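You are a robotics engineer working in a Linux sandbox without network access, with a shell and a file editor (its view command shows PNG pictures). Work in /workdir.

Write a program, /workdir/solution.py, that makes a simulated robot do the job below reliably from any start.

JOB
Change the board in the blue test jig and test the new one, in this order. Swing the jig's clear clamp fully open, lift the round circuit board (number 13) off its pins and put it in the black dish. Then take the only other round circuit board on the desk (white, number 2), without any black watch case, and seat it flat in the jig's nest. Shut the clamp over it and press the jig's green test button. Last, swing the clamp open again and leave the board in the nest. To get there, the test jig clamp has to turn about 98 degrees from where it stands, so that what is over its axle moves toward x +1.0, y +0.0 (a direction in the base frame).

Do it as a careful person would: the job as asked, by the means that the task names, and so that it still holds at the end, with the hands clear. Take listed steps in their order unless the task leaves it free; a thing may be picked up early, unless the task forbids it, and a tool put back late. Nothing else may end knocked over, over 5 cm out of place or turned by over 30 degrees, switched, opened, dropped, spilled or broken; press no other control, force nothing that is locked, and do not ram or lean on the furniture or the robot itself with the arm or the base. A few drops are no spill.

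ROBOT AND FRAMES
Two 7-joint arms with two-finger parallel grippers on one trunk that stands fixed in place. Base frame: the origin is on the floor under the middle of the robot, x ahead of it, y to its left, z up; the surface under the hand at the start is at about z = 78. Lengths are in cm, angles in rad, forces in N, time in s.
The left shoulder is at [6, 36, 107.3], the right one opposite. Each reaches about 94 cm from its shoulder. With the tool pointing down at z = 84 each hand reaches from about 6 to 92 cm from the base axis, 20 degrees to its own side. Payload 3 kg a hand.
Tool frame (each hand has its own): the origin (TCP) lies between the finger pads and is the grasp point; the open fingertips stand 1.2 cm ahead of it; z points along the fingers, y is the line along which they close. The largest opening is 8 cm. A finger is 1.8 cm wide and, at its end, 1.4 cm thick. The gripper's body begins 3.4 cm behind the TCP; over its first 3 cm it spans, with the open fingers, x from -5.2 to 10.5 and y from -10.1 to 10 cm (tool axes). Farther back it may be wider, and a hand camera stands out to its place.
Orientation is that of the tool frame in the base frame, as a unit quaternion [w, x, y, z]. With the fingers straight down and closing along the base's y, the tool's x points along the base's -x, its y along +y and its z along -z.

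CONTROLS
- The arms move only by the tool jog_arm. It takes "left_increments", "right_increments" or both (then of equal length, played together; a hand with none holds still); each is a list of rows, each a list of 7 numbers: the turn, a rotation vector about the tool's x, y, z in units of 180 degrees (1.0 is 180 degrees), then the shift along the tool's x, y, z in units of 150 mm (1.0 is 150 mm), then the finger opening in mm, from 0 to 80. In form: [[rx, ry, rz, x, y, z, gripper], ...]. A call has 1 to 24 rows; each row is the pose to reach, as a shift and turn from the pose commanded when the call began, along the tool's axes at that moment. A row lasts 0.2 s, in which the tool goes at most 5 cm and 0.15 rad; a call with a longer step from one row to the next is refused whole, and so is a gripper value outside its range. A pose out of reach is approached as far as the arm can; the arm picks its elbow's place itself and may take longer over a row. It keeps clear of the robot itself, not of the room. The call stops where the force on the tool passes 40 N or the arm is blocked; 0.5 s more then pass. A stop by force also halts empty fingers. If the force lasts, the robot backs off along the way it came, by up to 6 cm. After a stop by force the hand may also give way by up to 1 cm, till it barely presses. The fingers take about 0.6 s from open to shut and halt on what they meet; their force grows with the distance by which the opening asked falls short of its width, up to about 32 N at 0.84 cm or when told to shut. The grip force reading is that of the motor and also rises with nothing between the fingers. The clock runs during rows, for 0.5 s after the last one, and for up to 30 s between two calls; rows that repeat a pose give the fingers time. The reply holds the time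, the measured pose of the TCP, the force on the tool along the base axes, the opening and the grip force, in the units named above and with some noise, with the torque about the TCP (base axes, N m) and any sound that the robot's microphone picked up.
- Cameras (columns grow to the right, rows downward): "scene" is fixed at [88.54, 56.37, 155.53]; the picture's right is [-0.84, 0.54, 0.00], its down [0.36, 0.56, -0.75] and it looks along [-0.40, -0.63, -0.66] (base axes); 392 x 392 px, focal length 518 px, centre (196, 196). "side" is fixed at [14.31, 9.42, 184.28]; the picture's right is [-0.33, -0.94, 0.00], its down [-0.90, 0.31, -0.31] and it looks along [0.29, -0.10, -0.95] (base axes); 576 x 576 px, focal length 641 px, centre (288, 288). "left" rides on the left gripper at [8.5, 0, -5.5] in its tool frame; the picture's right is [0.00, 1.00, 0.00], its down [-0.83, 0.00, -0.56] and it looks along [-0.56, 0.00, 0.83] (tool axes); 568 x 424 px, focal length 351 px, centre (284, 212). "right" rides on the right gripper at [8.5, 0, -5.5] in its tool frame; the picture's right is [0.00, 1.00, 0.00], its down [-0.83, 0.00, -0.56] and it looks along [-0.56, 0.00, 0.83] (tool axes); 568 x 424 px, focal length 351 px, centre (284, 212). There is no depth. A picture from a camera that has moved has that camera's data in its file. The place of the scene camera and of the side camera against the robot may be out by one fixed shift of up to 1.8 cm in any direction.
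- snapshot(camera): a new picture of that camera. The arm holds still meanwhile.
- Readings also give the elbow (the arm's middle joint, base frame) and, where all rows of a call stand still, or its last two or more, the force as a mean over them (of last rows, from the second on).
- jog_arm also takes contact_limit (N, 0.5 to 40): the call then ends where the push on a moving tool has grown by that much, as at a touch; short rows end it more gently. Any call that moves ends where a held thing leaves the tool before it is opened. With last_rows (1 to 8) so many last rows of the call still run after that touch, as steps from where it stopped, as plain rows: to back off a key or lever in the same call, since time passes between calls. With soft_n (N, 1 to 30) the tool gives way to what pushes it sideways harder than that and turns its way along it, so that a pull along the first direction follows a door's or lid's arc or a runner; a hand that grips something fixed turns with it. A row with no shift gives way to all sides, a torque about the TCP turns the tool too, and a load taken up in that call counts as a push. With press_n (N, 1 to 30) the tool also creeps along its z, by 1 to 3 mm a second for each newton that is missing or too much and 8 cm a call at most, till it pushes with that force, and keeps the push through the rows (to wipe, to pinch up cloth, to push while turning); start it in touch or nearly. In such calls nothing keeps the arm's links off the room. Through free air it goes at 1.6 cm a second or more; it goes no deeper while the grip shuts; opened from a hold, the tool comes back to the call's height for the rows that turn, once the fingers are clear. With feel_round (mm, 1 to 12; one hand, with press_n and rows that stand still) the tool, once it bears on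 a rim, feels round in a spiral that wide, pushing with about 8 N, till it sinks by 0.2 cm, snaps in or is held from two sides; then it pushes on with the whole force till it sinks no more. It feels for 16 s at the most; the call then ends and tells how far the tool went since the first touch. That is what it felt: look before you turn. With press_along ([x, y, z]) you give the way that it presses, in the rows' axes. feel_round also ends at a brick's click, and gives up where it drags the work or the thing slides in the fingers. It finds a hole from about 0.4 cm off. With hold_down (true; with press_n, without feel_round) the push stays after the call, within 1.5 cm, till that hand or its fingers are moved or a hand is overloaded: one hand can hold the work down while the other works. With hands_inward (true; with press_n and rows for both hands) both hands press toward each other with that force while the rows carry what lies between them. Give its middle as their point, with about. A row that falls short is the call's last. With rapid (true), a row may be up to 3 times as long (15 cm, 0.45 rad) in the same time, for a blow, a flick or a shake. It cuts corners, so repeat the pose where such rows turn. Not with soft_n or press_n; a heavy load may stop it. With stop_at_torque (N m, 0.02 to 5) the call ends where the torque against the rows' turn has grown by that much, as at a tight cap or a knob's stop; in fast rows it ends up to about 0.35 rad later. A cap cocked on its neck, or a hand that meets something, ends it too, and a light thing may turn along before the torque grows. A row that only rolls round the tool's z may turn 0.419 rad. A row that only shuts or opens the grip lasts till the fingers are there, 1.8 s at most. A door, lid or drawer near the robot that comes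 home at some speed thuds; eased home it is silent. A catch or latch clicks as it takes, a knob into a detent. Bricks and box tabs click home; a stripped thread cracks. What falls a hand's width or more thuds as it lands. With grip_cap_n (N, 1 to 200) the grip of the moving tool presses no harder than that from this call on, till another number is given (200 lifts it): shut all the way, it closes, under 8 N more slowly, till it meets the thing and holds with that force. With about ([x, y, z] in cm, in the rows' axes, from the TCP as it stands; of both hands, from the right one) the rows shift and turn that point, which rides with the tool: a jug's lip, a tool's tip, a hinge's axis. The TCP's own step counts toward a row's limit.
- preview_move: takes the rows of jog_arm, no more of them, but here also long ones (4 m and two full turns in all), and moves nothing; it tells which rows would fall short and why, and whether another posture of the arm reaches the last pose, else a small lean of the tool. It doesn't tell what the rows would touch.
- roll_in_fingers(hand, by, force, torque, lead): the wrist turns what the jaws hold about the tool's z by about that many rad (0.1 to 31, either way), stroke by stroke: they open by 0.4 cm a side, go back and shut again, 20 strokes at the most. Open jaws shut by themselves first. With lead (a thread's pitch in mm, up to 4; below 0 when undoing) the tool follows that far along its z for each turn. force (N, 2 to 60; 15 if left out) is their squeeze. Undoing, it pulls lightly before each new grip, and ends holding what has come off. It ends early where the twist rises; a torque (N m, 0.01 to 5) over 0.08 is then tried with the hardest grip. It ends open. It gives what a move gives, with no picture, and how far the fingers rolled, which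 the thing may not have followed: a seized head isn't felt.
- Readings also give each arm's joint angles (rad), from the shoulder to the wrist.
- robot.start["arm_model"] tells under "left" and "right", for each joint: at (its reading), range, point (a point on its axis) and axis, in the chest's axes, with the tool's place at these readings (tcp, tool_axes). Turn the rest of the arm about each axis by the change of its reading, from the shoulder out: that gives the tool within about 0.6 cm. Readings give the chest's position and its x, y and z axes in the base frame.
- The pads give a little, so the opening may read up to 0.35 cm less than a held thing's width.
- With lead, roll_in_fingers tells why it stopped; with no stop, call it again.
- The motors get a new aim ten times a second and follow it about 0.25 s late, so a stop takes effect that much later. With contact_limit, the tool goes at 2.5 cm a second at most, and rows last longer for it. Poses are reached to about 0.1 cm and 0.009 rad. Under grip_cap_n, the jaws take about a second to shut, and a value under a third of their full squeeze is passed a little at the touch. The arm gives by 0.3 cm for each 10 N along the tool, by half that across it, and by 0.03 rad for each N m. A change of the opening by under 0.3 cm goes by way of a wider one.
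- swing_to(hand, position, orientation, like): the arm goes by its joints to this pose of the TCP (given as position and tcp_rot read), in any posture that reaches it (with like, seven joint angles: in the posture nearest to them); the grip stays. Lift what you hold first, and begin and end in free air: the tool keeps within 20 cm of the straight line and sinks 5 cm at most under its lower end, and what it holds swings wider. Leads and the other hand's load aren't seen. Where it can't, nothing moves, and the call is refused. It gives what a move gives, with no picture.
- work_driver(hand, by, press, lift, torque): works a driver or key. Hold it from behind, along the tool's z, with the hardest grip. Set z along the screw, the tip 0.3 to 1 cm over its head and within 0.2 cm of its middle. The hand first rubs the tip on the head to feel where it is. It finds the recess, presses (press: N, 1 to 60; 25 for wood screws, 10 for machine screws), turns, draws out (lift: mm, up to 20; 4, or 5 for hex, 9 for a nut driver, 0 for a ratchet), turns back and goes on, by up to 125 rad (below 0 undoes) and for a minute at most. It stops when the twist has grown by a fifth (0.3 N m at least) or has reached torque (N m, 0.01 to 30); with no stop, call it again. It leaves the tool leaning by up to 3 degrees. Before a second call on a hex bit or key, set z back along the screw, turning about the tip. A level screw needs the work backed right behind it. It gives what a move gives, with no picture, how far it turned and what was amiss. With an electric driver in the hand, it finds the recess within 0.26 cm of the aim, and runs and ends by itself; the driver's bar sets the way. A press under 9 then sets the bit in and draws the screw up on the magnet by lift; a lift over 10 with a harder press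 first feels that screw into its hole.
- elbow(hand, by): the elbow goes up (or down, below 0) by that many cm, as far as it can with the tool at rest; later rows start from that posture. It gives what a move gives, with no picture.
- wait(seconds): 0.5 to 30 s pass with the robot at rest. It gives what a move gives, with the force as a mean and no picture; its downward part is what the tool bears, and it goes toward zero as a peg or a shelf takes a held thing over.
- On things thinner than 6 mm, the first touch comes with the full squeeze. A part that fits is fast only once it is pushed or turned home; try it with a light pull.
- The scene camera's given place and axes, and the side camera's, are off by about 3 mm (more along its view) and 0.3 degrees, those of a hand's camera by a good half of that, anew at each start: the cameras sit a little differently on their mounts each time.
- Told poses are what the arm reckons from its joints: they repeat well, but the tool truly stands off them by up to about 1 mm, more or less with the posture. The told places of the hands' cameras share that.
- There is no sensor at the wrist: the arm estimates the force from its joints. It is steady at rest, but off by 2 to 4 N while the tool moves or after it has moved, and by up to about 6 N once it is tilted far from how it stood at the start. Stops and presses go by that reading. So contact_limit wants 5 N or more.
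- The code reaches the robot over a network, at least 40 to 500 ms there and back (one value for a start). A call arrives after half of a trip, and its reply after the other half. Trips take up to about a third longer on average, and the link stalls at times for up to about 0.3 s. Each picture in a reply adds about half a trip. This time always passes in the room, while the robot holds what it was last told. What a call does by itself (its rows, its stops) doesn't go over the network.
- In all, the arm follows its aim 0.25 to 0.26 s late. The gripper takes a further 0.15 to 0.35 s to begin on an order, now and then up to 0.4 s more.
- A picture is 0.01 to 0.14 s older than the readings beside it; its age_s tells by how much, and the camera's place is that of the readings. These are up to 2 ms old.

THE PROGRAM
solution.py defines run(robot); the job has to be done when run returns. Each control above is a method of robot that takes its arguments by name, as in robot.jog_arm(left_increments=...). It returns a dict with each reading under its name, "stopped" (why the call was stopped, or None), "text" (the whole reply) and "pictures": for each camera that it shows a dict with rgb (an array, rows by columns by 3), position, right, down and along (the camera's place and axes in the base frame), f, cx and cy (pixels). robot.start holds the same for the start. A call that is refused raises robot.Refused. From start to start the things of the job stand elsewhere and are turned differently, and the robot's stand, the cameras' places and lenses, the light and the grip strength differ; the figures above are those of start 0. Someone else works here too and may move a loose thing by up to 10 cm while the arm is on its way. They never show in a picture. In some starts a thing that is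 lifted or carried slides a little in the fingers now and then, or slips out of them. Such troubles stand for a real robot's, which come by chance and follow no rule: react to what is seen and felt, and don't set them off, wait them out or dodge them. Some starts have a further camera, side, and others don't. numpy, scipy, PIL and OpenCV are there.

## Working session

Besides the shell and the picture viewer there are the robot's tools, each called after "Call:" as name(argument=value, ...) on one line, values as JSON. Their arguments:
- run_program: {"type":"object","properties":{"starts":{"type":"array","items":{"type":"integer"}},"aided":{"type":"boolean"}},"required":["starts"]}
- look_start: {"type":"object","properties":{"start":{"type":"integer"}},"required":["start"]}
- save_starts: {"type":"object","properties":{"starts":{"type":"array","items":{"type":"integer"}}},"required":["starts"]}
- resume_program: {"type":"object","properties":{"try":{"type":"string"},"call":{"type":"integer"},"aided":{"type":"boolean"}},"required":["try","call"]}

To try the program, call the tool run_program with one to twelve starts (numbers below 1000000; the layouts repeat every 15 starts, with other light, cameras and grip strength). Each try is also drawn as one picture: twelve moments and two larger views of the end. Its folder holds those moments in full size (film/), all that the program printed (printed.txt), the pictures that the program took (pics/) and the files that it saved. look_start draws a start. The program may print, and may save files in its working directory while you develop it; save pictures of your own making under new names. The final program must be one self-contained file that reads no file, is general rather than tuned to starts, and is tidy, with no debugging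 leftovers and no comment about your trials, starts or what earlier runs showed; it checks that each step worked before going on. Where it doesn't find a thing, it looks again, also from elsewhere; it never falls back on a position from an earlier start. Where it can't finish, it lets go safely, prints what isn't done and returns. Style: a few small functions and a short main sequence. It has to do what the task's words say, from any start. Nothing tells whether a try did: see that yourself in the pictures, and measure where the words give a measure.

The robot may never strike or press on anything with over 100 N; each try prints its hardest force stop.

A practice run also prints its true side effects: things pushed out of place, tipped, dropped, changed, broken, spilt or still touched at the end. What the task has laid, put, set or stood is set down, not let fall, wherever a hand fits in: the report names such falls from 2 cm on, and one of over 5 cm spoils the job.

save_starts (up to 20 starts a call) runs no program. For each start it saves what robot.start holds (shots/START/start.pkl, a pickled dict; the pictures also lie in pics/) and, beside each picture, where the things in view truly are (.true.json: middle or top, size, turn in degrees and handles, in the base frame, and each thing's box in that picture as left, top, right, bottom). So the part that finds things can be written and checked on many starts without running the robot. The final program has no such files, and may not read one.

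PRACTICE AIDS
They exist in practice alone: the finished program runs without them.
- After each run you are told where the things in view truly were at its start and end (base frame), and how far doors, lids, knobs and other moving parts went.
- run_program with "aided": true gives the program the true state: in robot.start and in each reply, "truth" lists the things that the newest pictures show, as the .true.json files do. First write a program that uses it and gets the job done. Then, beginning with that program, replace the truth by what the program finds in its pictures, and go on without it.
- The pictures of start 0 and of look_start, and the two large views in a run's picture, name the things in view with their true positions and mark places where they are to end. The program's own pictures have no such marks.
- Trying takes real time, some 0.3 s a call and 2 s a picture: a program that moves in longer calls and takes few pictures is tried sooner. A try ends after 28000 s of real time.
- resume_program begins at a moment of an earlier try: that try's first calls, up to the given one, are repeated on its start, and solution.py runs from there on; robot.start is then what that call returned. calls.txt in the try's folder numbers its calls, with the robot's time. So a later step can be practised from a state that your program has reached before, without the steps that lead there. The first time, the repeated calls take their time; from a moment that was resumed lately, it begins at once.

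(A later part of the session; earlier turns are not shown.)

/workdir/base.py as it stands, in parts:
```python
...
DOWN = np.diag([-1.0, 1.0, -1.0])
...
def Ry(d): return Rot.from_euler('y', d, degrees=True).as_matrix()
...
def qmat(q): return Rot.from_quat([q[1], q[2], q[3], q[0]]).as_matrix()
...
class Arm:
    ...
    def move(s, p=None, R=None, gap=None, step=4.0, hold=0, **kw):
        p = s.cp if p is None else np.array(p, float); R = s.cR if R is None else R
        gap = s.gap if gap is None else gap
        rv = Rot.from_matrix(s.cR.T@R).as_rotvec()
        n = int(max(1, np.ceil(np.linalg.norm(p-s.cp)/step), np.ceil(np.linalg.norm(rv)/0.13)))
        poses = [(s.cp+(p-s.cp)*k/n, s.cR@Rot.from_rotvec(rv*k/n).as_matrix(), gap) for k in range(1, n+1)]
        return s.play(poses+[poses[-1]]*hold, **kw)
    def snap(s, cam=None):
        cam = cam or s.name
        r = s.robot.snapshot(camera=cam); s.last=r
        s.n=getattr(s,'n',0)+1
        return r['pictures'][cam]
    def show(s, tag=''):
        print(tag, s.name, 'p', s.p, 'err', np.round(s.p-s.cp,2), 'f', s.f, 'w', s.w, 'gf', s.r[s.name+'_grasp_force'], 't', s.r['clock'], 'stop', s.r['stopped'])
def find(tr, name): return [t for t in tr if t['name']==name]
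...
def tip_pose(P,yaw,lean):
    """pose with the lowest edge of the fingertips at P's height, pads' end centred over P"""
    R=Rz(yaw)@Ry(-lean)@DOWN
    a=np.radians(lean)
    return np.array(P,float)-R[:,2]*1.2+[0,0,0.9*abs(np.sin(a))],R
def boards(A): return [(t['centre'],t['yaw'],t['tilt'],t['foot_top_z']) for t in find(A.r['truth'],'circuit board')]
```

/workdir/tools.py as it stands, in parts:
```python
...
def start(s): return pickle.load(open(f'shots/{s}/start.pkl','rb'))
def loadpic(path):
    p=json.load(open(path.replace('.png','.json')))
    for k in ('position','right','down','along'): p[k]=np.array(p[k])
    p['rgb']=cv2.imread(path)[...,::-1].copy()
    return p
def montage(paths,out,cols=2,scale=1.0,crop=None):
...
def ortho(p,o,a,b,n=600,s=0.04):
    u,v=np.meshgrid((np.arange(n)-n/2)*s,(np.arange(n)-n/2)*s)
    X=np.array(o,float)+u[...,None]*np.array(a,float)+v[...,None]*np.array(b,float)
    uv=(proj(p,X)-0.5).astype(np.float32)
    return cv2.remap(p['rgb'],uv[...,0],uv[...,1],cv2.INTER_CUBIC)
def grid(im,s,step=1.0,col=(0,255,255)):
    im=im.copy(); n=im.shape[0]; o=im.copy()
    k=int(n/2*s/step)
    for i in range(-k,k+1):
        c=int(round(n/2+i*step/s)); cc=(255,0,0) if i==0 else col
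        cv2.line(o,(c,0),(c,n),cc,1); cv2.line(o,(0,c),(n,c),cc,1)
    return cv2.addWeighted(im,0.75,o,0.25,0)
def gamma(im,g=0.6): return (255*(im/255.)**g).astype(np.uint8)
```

View /workdir/pics/a.png

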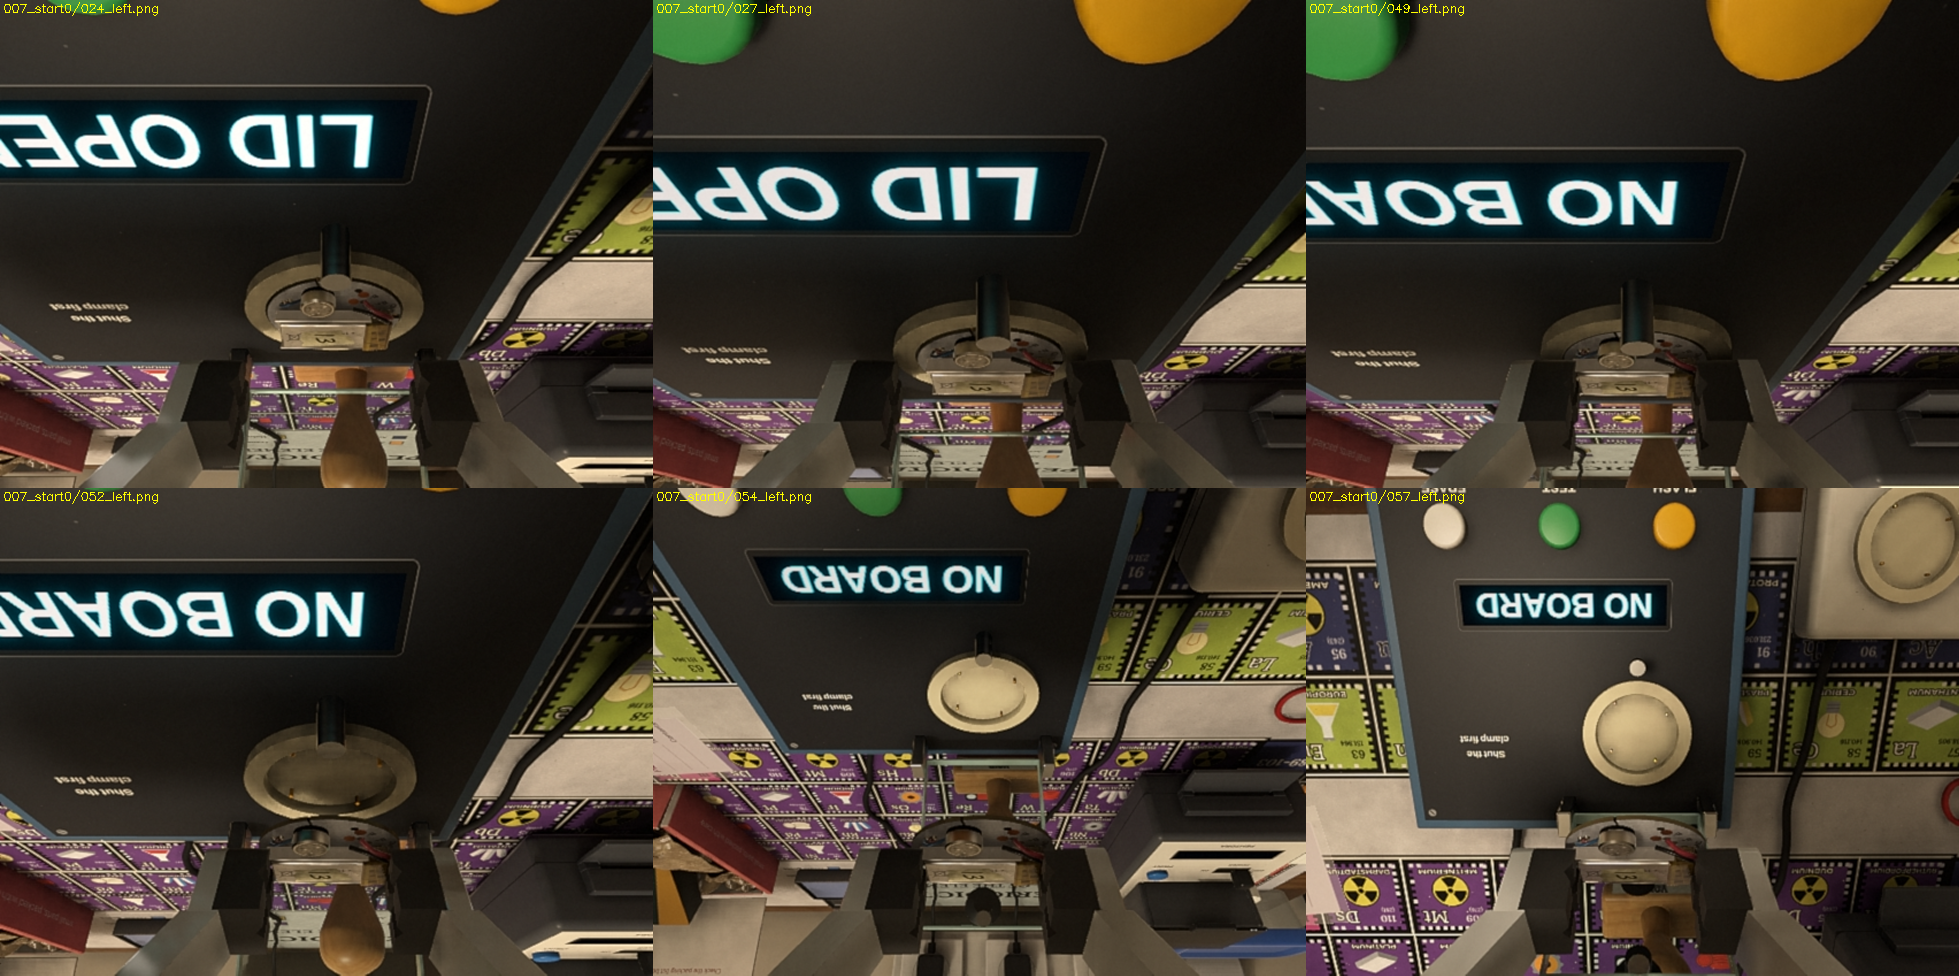

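View /workdir/pics/b.png

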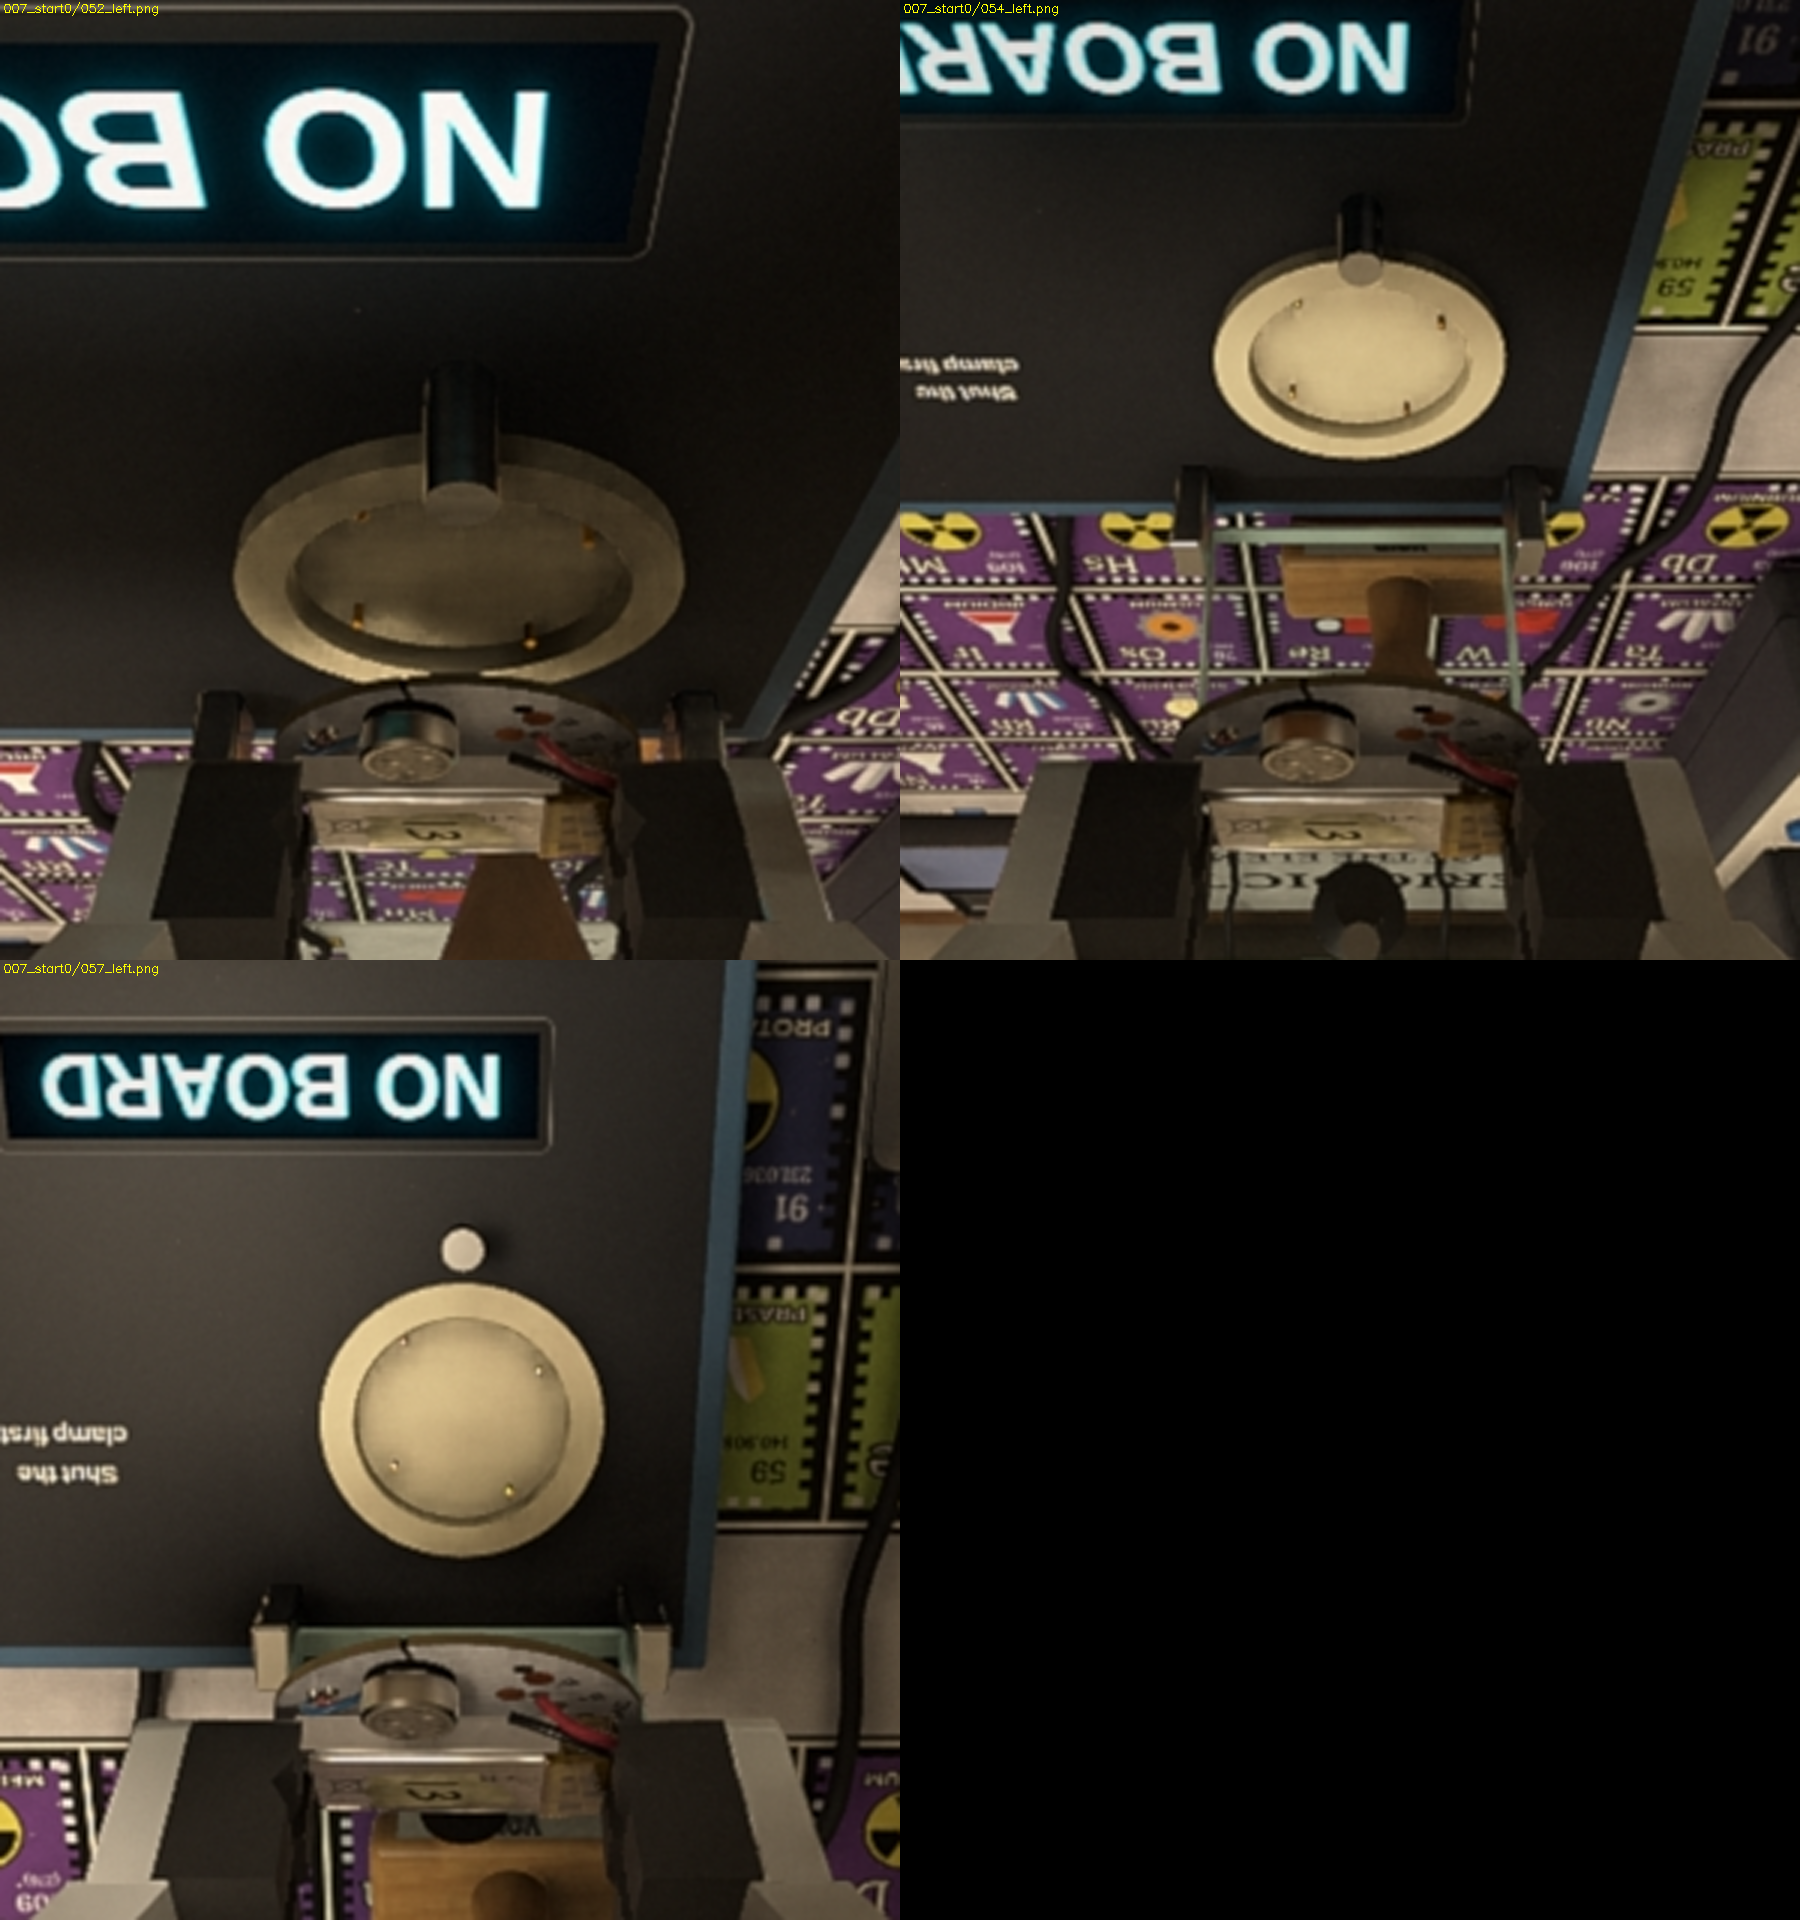

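```bash
cd /workdir; python3 -c "
from tools import *
a=loadpic('runs/004_start0/pics/017_right.png'); b=loadpic('runs/004_start0/pics/022_right.png'); c=loadpic('runs/006_start0/pics/014_left.png'); d=loadpic('runs/007_start0/pics/057_left.png')
S=0.012
ims=[grid(ortho(a,[74.6,-20.7,79.3],[0,1,0],[1,0,0],600,S),S,0.5),grid(ortho(a,[74.6,-20.7,79.85],[0,1,0],[1,0,0],600,S),S,0.5),grid(gamma(ortho(b,[74.6,-20.7,79.3],[0,1,0],[1,0,0],600,S)),S,0.5),
grid(ortho(c,[66.7,11.45,82.3],[0,1,0],[1,0,0],600,S),S,0.5),grid(ortho(c,[66.7,11.45,82.85],[0,1,0],[1,0,0],600,S),S,0.5),grid(ortho(d,[66.7,11.45,82.3],[0,1,0],[1,0,0],600,S),S,0.5)]
montage(ims,'pics/a.png',3,1)"
```

```text
(no output)
```

View /workdir/pics/a.png

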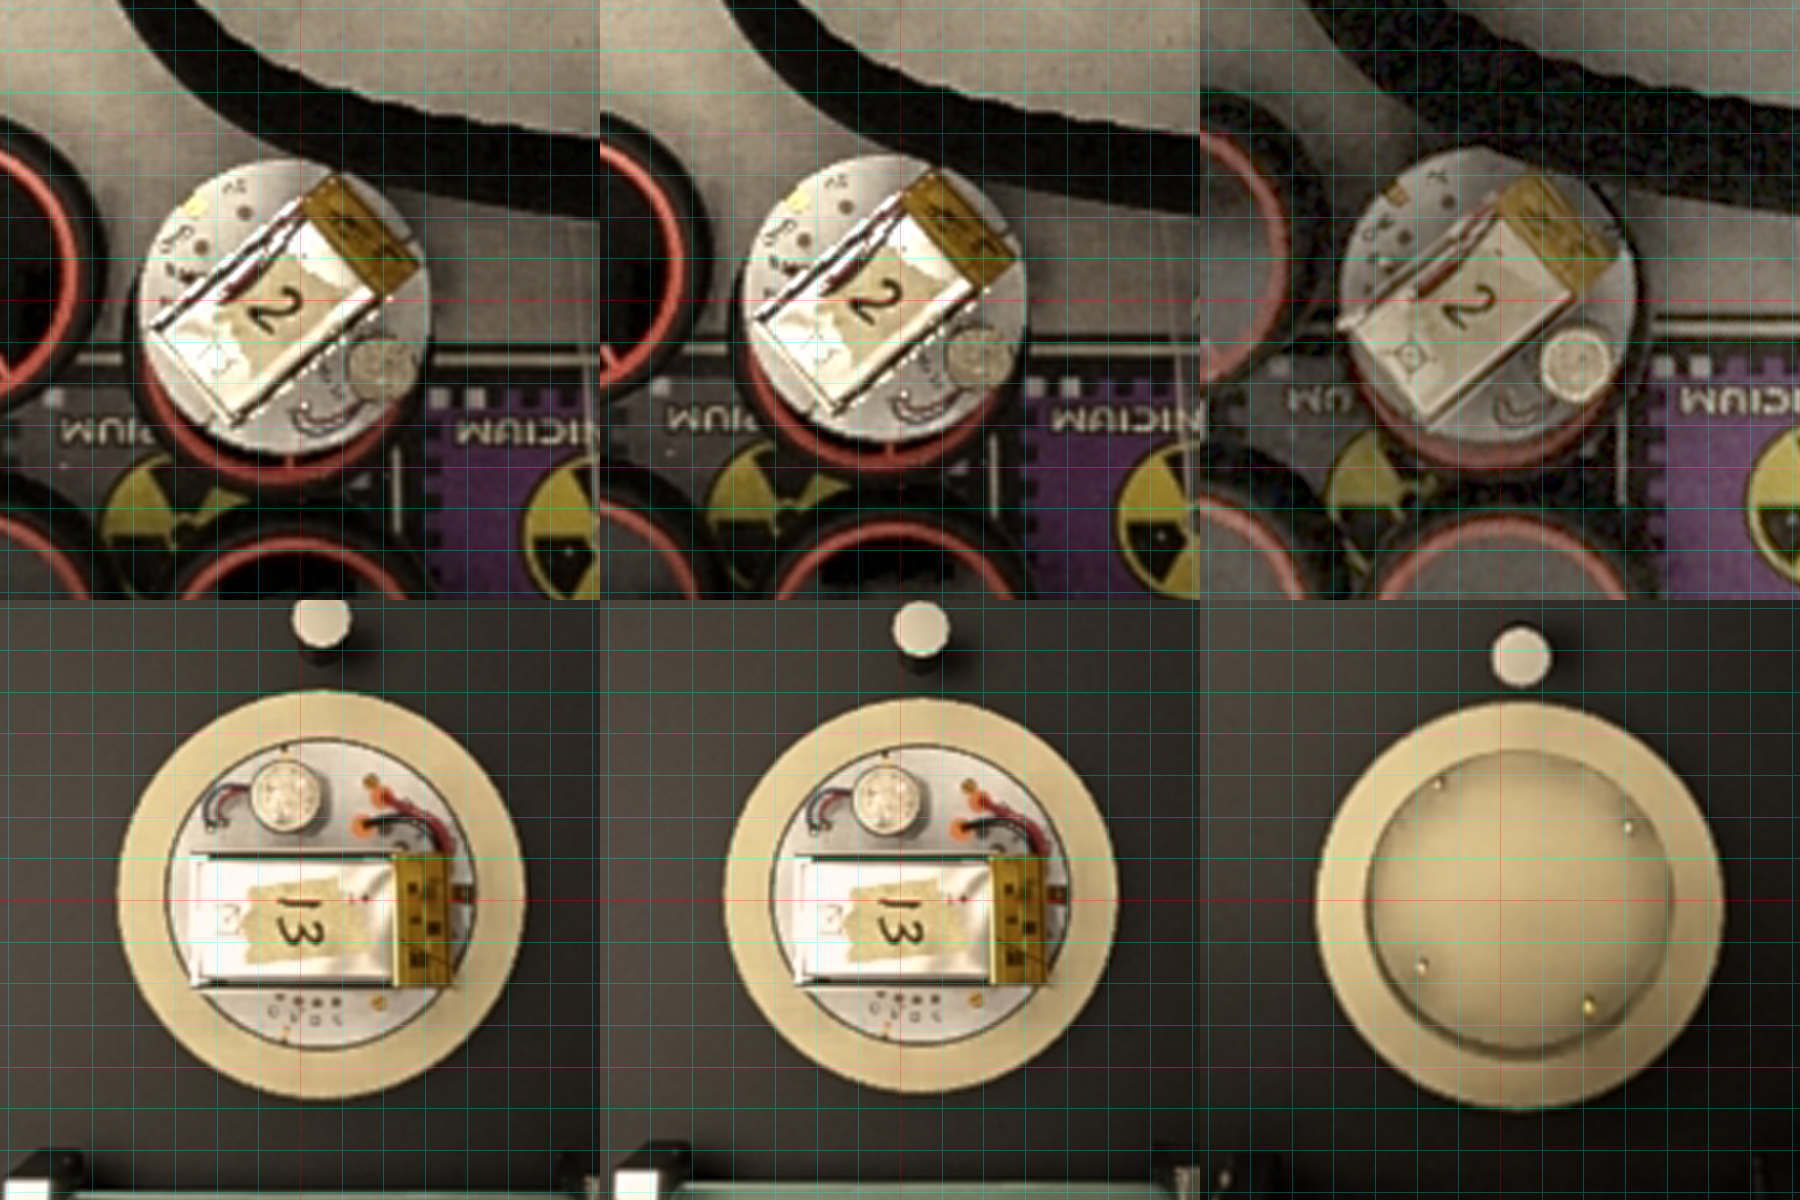

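```bash
cd /workdir; python3 -c "
from tools import *
ims=[]
for s in (0,3,6,11):
    for c in ('left','right'):
        ims.append(gamma(start(s)['pictures'][c]['rgb'],0.7)[285:424])
montage(ims,'pics/a.png',2,1.7)
A=np.array([start(s)['pictures'][c]['rgb'] for s in range(15) for c in ('left','right')])
montage([gamma(np.median(A,0).astype(np.uint8))[285:],gamma(A[0])[285:]],'pics/b.png',1,3.4)
from base import *
for s in range(3):
  d=start(s)
  for c in ('left','right'):
    p=d['pictures'][c]; R=qmat(d[c+'_tcp_rot']); print(np.round(R.T@(p['position']-d[c+'_position']),2),np.round(R.T@p['along'],4),np.round(R.T@p['right'],4))
"
```

```text
[ 8.53  0.01 -5.56] [-0.5629 -0.0023  0.8265] [-2.7e-03  1.0e+00  9.0e-04]
[ 8.49 -0.09 -5.41] [-5.622e-01 -7.000e-04  8.270e-01] [-1.9e-03  1.0e+00 -5.0e-04]
[ 8.55 -0.03 -5.56] [-0.5626  0.002   0.8267] [ 6.0e-04  1.0e+00 -2.1e-03]
[ 8.4  -0.01 -5.4 ] [-0.5616  0.0018  0.8274] [ 0.0012  1.     -0.0013]
[ 8.58  0.02 -5.56] [-5.623e-01 -2.000e-04  8.269e-01] [1.e-04 1.e+00 3.e-04]
[ 8.49 -0.09 -5.38] [-5.623e-01  6.000e-04  8.270e-01] [-3.e-04  1.e+00 -9.e-04]
```

View /workdir/pics/a.png

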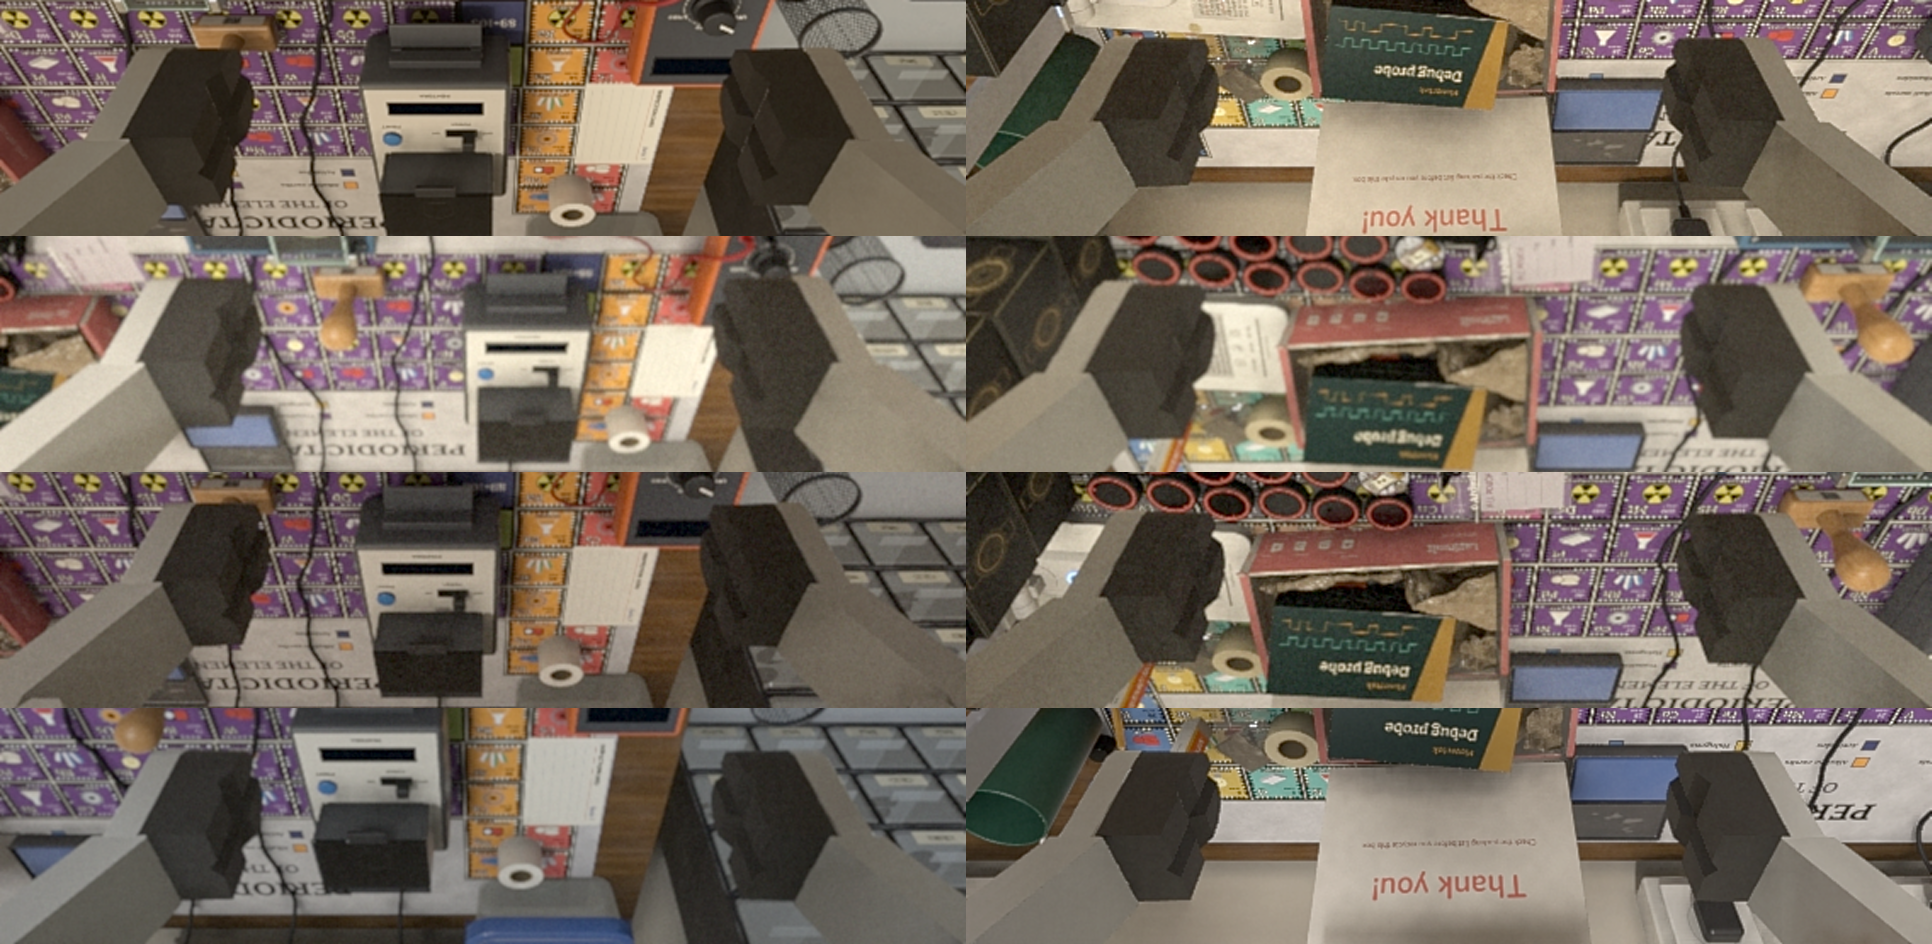

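View /workdir/pics/b.png

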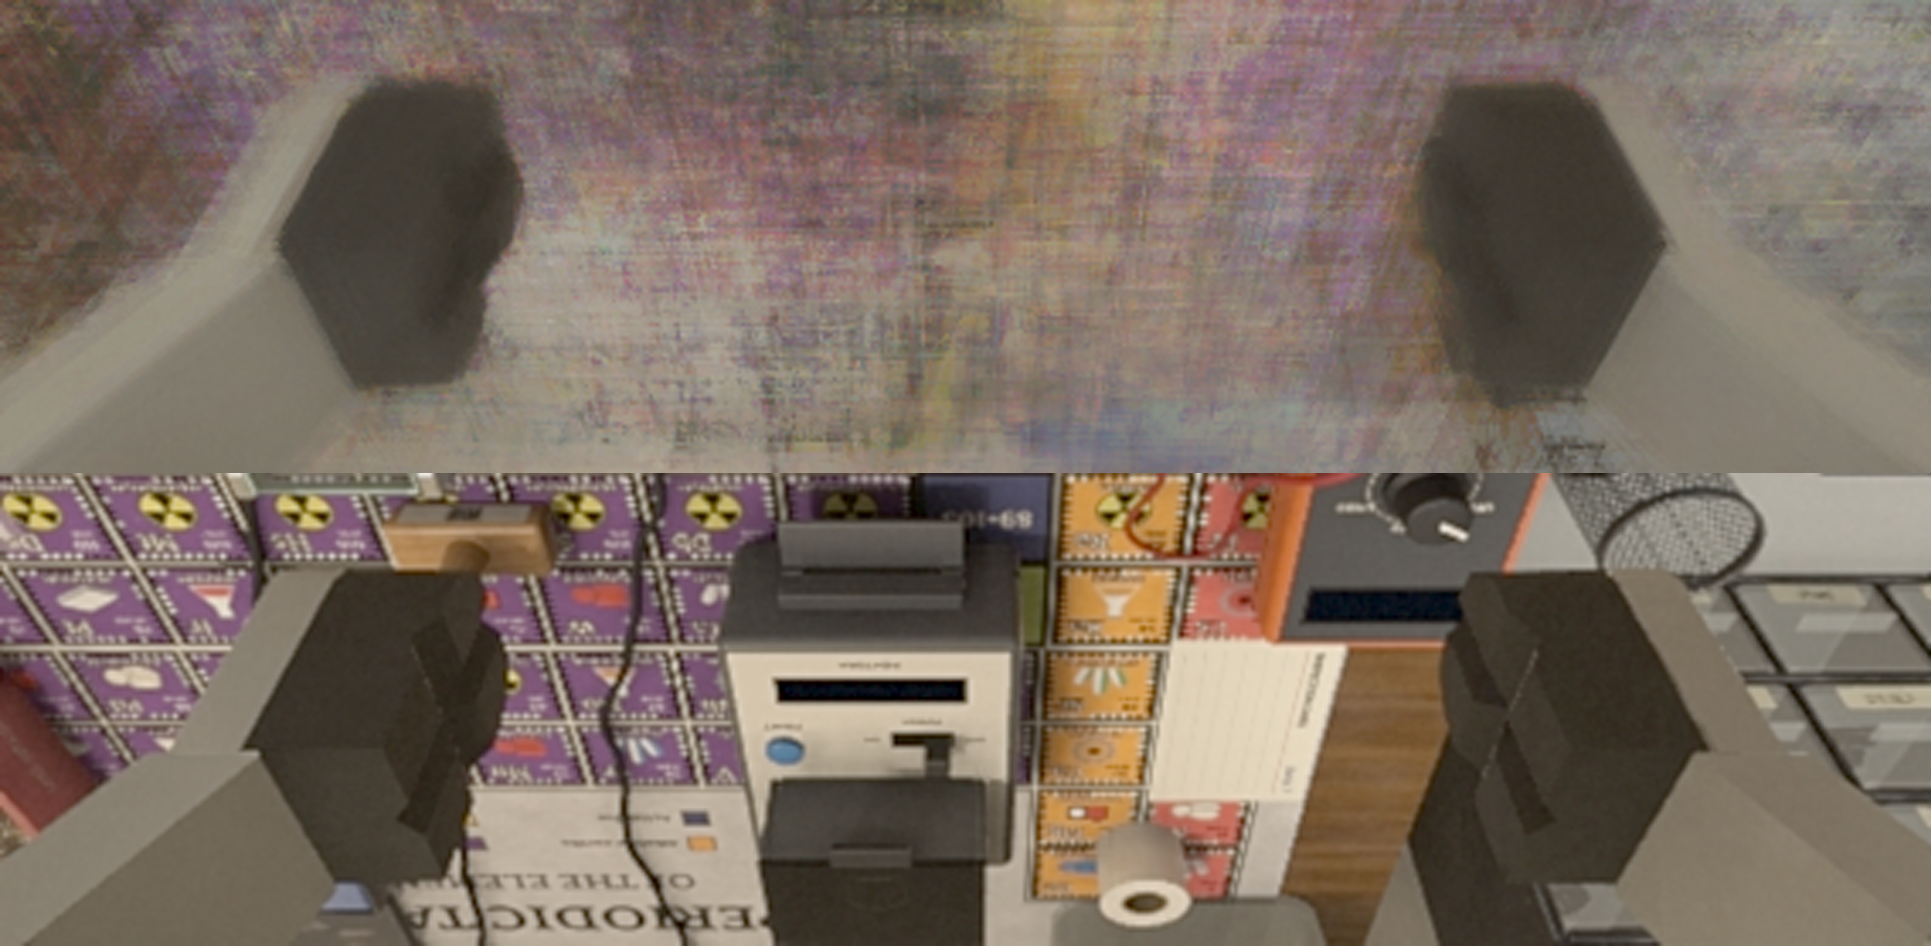

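```bash
cd /workdir; cat > e1.py <<'E'
def run(robot):
    L = Arm(robot,'left')
    N=np.array([66.7,11.45,82.3])
    L.move([64,11.5,97],Ry(-18)@DOWN,gap=38,hold=1)
    p,R=tip_pose(N+[-0.3,0.05,0.25],0,18)
    L.move(p+[-1,0,5],R,hold=1)
    L.move(p+[0,0,1],R,hold=1); L.move(p,step=0.3,hold=2)
    L.move(gap=0,hold=3,grip_cap_n=15); L.show('grip'); p0=L.p.copy(); print(boards(L)[0]); L.snap()
    for d in [(0,0),(0.06,0),(0.12,0),(0.18,0),(0.25,0),(-0.06,0),(-0.12,0),(-0.18,0),(0,0.08),(0,0.14),(0,-0.08),(0,-0.14)]:
        L.move(L.cp+[0,0,0.7],step=0.3)
        L.move(p+[d[0],d[1],0.7],hold=1)
        L.move(p+[d[0],d[1],0.05],step=0.15,hold=2); f=L.f; b=boards(L)[0]; q=np.round(L.p-p0,2)
        L.move(gap=38,hold=2); L.snap()
        print(d,q,f,b,'->',boards(L)[0], find(L.r['truth'],'test jig nest')[0]['top'])
        L.move(gap=0,hold=3,grip_cap_n=15)
E
cat base.py e1.py > solution.py
```

```text
(no output)
```

Call:
resume_program(try="006_start0", call=13, aided=true)

```text
start 0: the program ran to its end; ended at 161 s after 78 calls; force stops 0; side effects: new board is still touched; picture: runs/008_start0/film.png
truly, at the start (base frame, cm): test jig clamp middle [66.7, 11.5, 83.7], turned to 0.0 degrees (shut 0.0, open 100.0); circuit board middle [66.7, 11.5, 82.5], turned -90.0 degrees; parts dish middle [30.3, -4.6, 79.2], turned 9.0 degrees; circuit board middle [74.6, -20.7, 79.5], turned -90.0 degrees; test jig nest top [66.7, 11.5, 82.0], turned -90.0 degrees; test jig test button middle [58.4, 8.5, 82.1], slid to -0.0 (shut 0.0, open 0.2); charger power switch middle [53.7, 39.9, 81.7], slid to 0.0 (shut 0.0, open 1.2); charger middle [56.5, 31.5, 79.7], turned -90.0 degrees; wristwatch middle [67.1, -20.2, 80.2], turned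 -90.0 degrees; test jig flash button middle [58.4, 12.9, 82.1], slid to -0.0 (shut 0.0, open 0.2); first part of the stud strap middle [68.2, -16.7, 79.6], turned to -0.3 degrees (shut -40.0, open 40.0); first part of the holed strap middle [69.4, -22.8, 79.6], turned to 0.3 degrees (shut -40.0, open 40.0); twin-tip probe middle [68.0, 34.9, 78.6], turned -90.0 degrees; second part of the stud strap middle [70.2, -15.5, 79.1], turned to -0.1 degrees (shut -40.0, open 40.0); second part of the holed strap middle [71.4, -21.8, 79.2], turned to 0.4 degrees (shut -40.0, open 40.0); third part of the holed strap middle [72.6, -19.7, 79.0], turned to 0.1 degrees (shut -40.0, open 40.0)
truly, at the end (base frame, cm): test jig clamp middle [71.1, 11.4, 87.1], turned to 100.0 degrees (shut 0.0, open 100.0); circuit board middle [67.4, 11.6, 82.6], turned -89.0 degrees; parts dish middle [30.3, -4.6, 79.2], turned 9.0 degrees; circuit board middle [74.6, -20.7, 79.5], turned -90.0 degrees; test jig nest top [66.7, 11.4, 82.0], turned -90.0 degrees; test jig test button middle [58.4, 8.5, 82.1], slid to -0.0 (shut 0.0, open 0.2); test jig spring pins middle [66.7, 11.5, 82.2], slid to -0.0 (shut 0.0, open 0.1); test jig middle [61.5, 8.5, 80.9], turned -90.0 degrees; test jig flash button middle [58.4, 12.9, 82.1], slid to -0.0 (shut 0.0, open 0.2); test jig erase button middle [58.4, 4.1, 82.1], slid to -0.0 (shut 0.0, open 0.2); test jig power switch middle [54.5, 7.9, 82.7], slid to 1.2 (shut 0.0, open 1.2); rubber stamp middle [78.5, 12.5, 81.9], turned -90.0 degrees; charger middle [56.5, 31.5, 79.7], turned -90.0 degrees; label printer print button middle [85.5, 24.9, 83.6], slid to -0.0 (shut 0.0, open 0.2); charger cord middle [90.5, 17.3, 78.6]; pill pouch middle [76.5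, -11.8, 78.0], its own corners [[72.1, -7.1, 78.0], [73.0, -17.1, 78.0], [81.0, -16.4, 78.0], [80.1, -6.4, 78.0]], 100% lying open
truly, parts that move: test jig clamp turns from 0 (shut) to 100 (open) degrees: 0 at the start, 0 to 100 on the way, 100 at the end; test jig test button slides from 0 (shut) to 2 (open) mm: -0 at the start, -0 to -0 on the way, -0 at the end; charger power switch slides from 0 (shut) to 12 (open) mm: 0 at the start, 0 to 0 on the way, 0 at the end; test jig flash button slides from 0 (shut) to 2 (open) mm: -0 at the start, -0 to -0 on the way, -0 at the end; first part of the stud strap turns from -40 (shut) to 40 (open) degrees: -0.3 at the start, -0.3 to -0.3 on the way, -0.3 at the end; first part of the holed strap turns from -40 (shut) to 40 (open) degrees: 0.3 at the start, 0.3 to 0.3 on the way, 0.3 at the end; second part of the stud strap turns from -40 (shut) to 40 (open) degrees: -0.1 at the start, -0.1 to -0.1 on the way, -0.1 at the end; second part of the holed strap turns from -40 (shut) to 40 (open) degrees: 0.4 at the start, 0.4 to 0.4 on the way, 0.4 at the end
grip left p [66.04 11.45 83.95] err [ 0.01 -0.05 -0.02] f [-1.7  0.   1.8] w 2.81 gf 15.9 t 36.4 stop None
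([66.7, 11.3, 82.6], -90.0, 1, [82.1, 83.0])
(0, 0) [ 0.03 -0.02  0.11] [0.5 0.3 0.3] ([66.7, 11.3, 82.7], -90.0, 1, [82.2, 83.1]) -> ([66.7, 11.3, 82.7], -90.0, 4, [82.1, 83.3]) [66.7, 11.4, 82.0]
(0.06, 0) [0.05 0.01 0.07] [-0.9 -1.1 -0.2] ([66.7, 11.3, 82.7], -90.0, 4, [82.1, 83.2]) -> ([66.8, 11.4, 82.7], -90.0, 4, [82.1, 83.2]) [66.7, 11.4, 82.0]
(0.12, 0) [0.11 0.02 0.07] [-0.6  0.   0.7] ([66.8, 11.3, 82.7], -90.0, 5, [82.1, 83.3]) -> ([66.8, 11.4, 82.7], -90.0, 6, [82.0, 83.3]) [66.7, 11.4, 82.0]
(0.18, 0) [0.2  0.   0.09] [-3.  -2.1 -1.7] ([67.0, 11.3, 82.7], -90.0, 4, [82.1, 83.3]) -> ([66.9, 11.3, 82.6], -91.0, 8, [81.9, 83.3]) [66.7, 11.4, 82.0]
(0.25, 0) [0.25 0.05 0.1 ] [-1.4 -0.2 -2.3] ([67.0, 11.4, 82.8], -89.0, 5, [82.2, 83.4]) -> ([67.0, 11.4, 82.6], -90.0, 8, [81.9, 83.4]) [66.7, 11.4, 82.0]
(-0.06, 0) [-0.02 -0.01  0.13] [-0.5  0.4  1.6] ([66.7, 11.3, 82.7], -90.0, 6, [82.1, 83.3]) -> ([66.7, 11.3, 82.7], -90.0, 5, [82.0, 83.3]) [66.7, 11.4, 82.0]
(-0.12, 0) [-0.09  0.08  0.05] [-0.8 -0.6 -1.9] ([66.7, 11.4, 82.7], -89.0, 4, [82.1, 83.2]) -> ([66.7, 11.4, 82.6], -89.0, 1, [82.1, 83.0]) [66.7, 11.4, 82.0]
(-0.18, 0) [-0.13  0.01  0.11] [-2.5  0.8 -2. ] ([66.6, 11.3, 82.6], -89.0, 1, [82.2, 83.1]) -> ([66.7, 11.3, 82.6], -89.0, 1, [82.1, 83.0]) [66.7, 11.4, 82.0]
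(0, 0.08) [0.06 0.13 0.14] [-2.8 -0.8 -0.3] ([66.9, 11.4, 82.7], -90.0, 4, [82.1, 83.2]) -> ([66.9, 11.5, 82.7], -90.0, 4, [82.1, 83.2]) [66.7, 11.4, 82.0]
(0, 0.14) [0.02 0.14 0.09] [-1.   1.5 -1.8] ([66.9, 11.5, 82.7], -92.0, 3, [82.2, 83.3]) -> ([66.9, 11.5, 82.7], -91.0, 4, [82.1, 83.2]) [66.7, 11.4, 82.0]
(0, -0.08) [ 0.04 -0.08  0.1 ] [-1.7  0.2 -1.9] ([66.9, 11.2, 82.7], -90.0, 3, [82.1, 83.2]) -> ([66.9, 11.3, 82.6], -90.0, 8, [81.9, 83.3]) [66.7, 11.4, 82.0]
(0, -0.14) [ 0.01 -0.12  0.14] [-1.9 -1.6 -1.4] ([67.4, 11.6, 82.7], -89.0, 11, [81.9, 83.4]) -> ([67.3, 11.7, 82.6], -92.0, 10, [81.9, 83.4]) [66.7, 11.4, 82.0]
```

```bash
cd /workdir; python3 -c "
from tools import *
import glob
fs=sorted(glob.glob('runs/008_start0/pics/*_left.png'))[-13:]
montage([gamma(loadpic(f)['rgb']) for f in fs[:12]],'pics/a.png',4,2,(170,130,410,370))"
```

```text
(no output)
```

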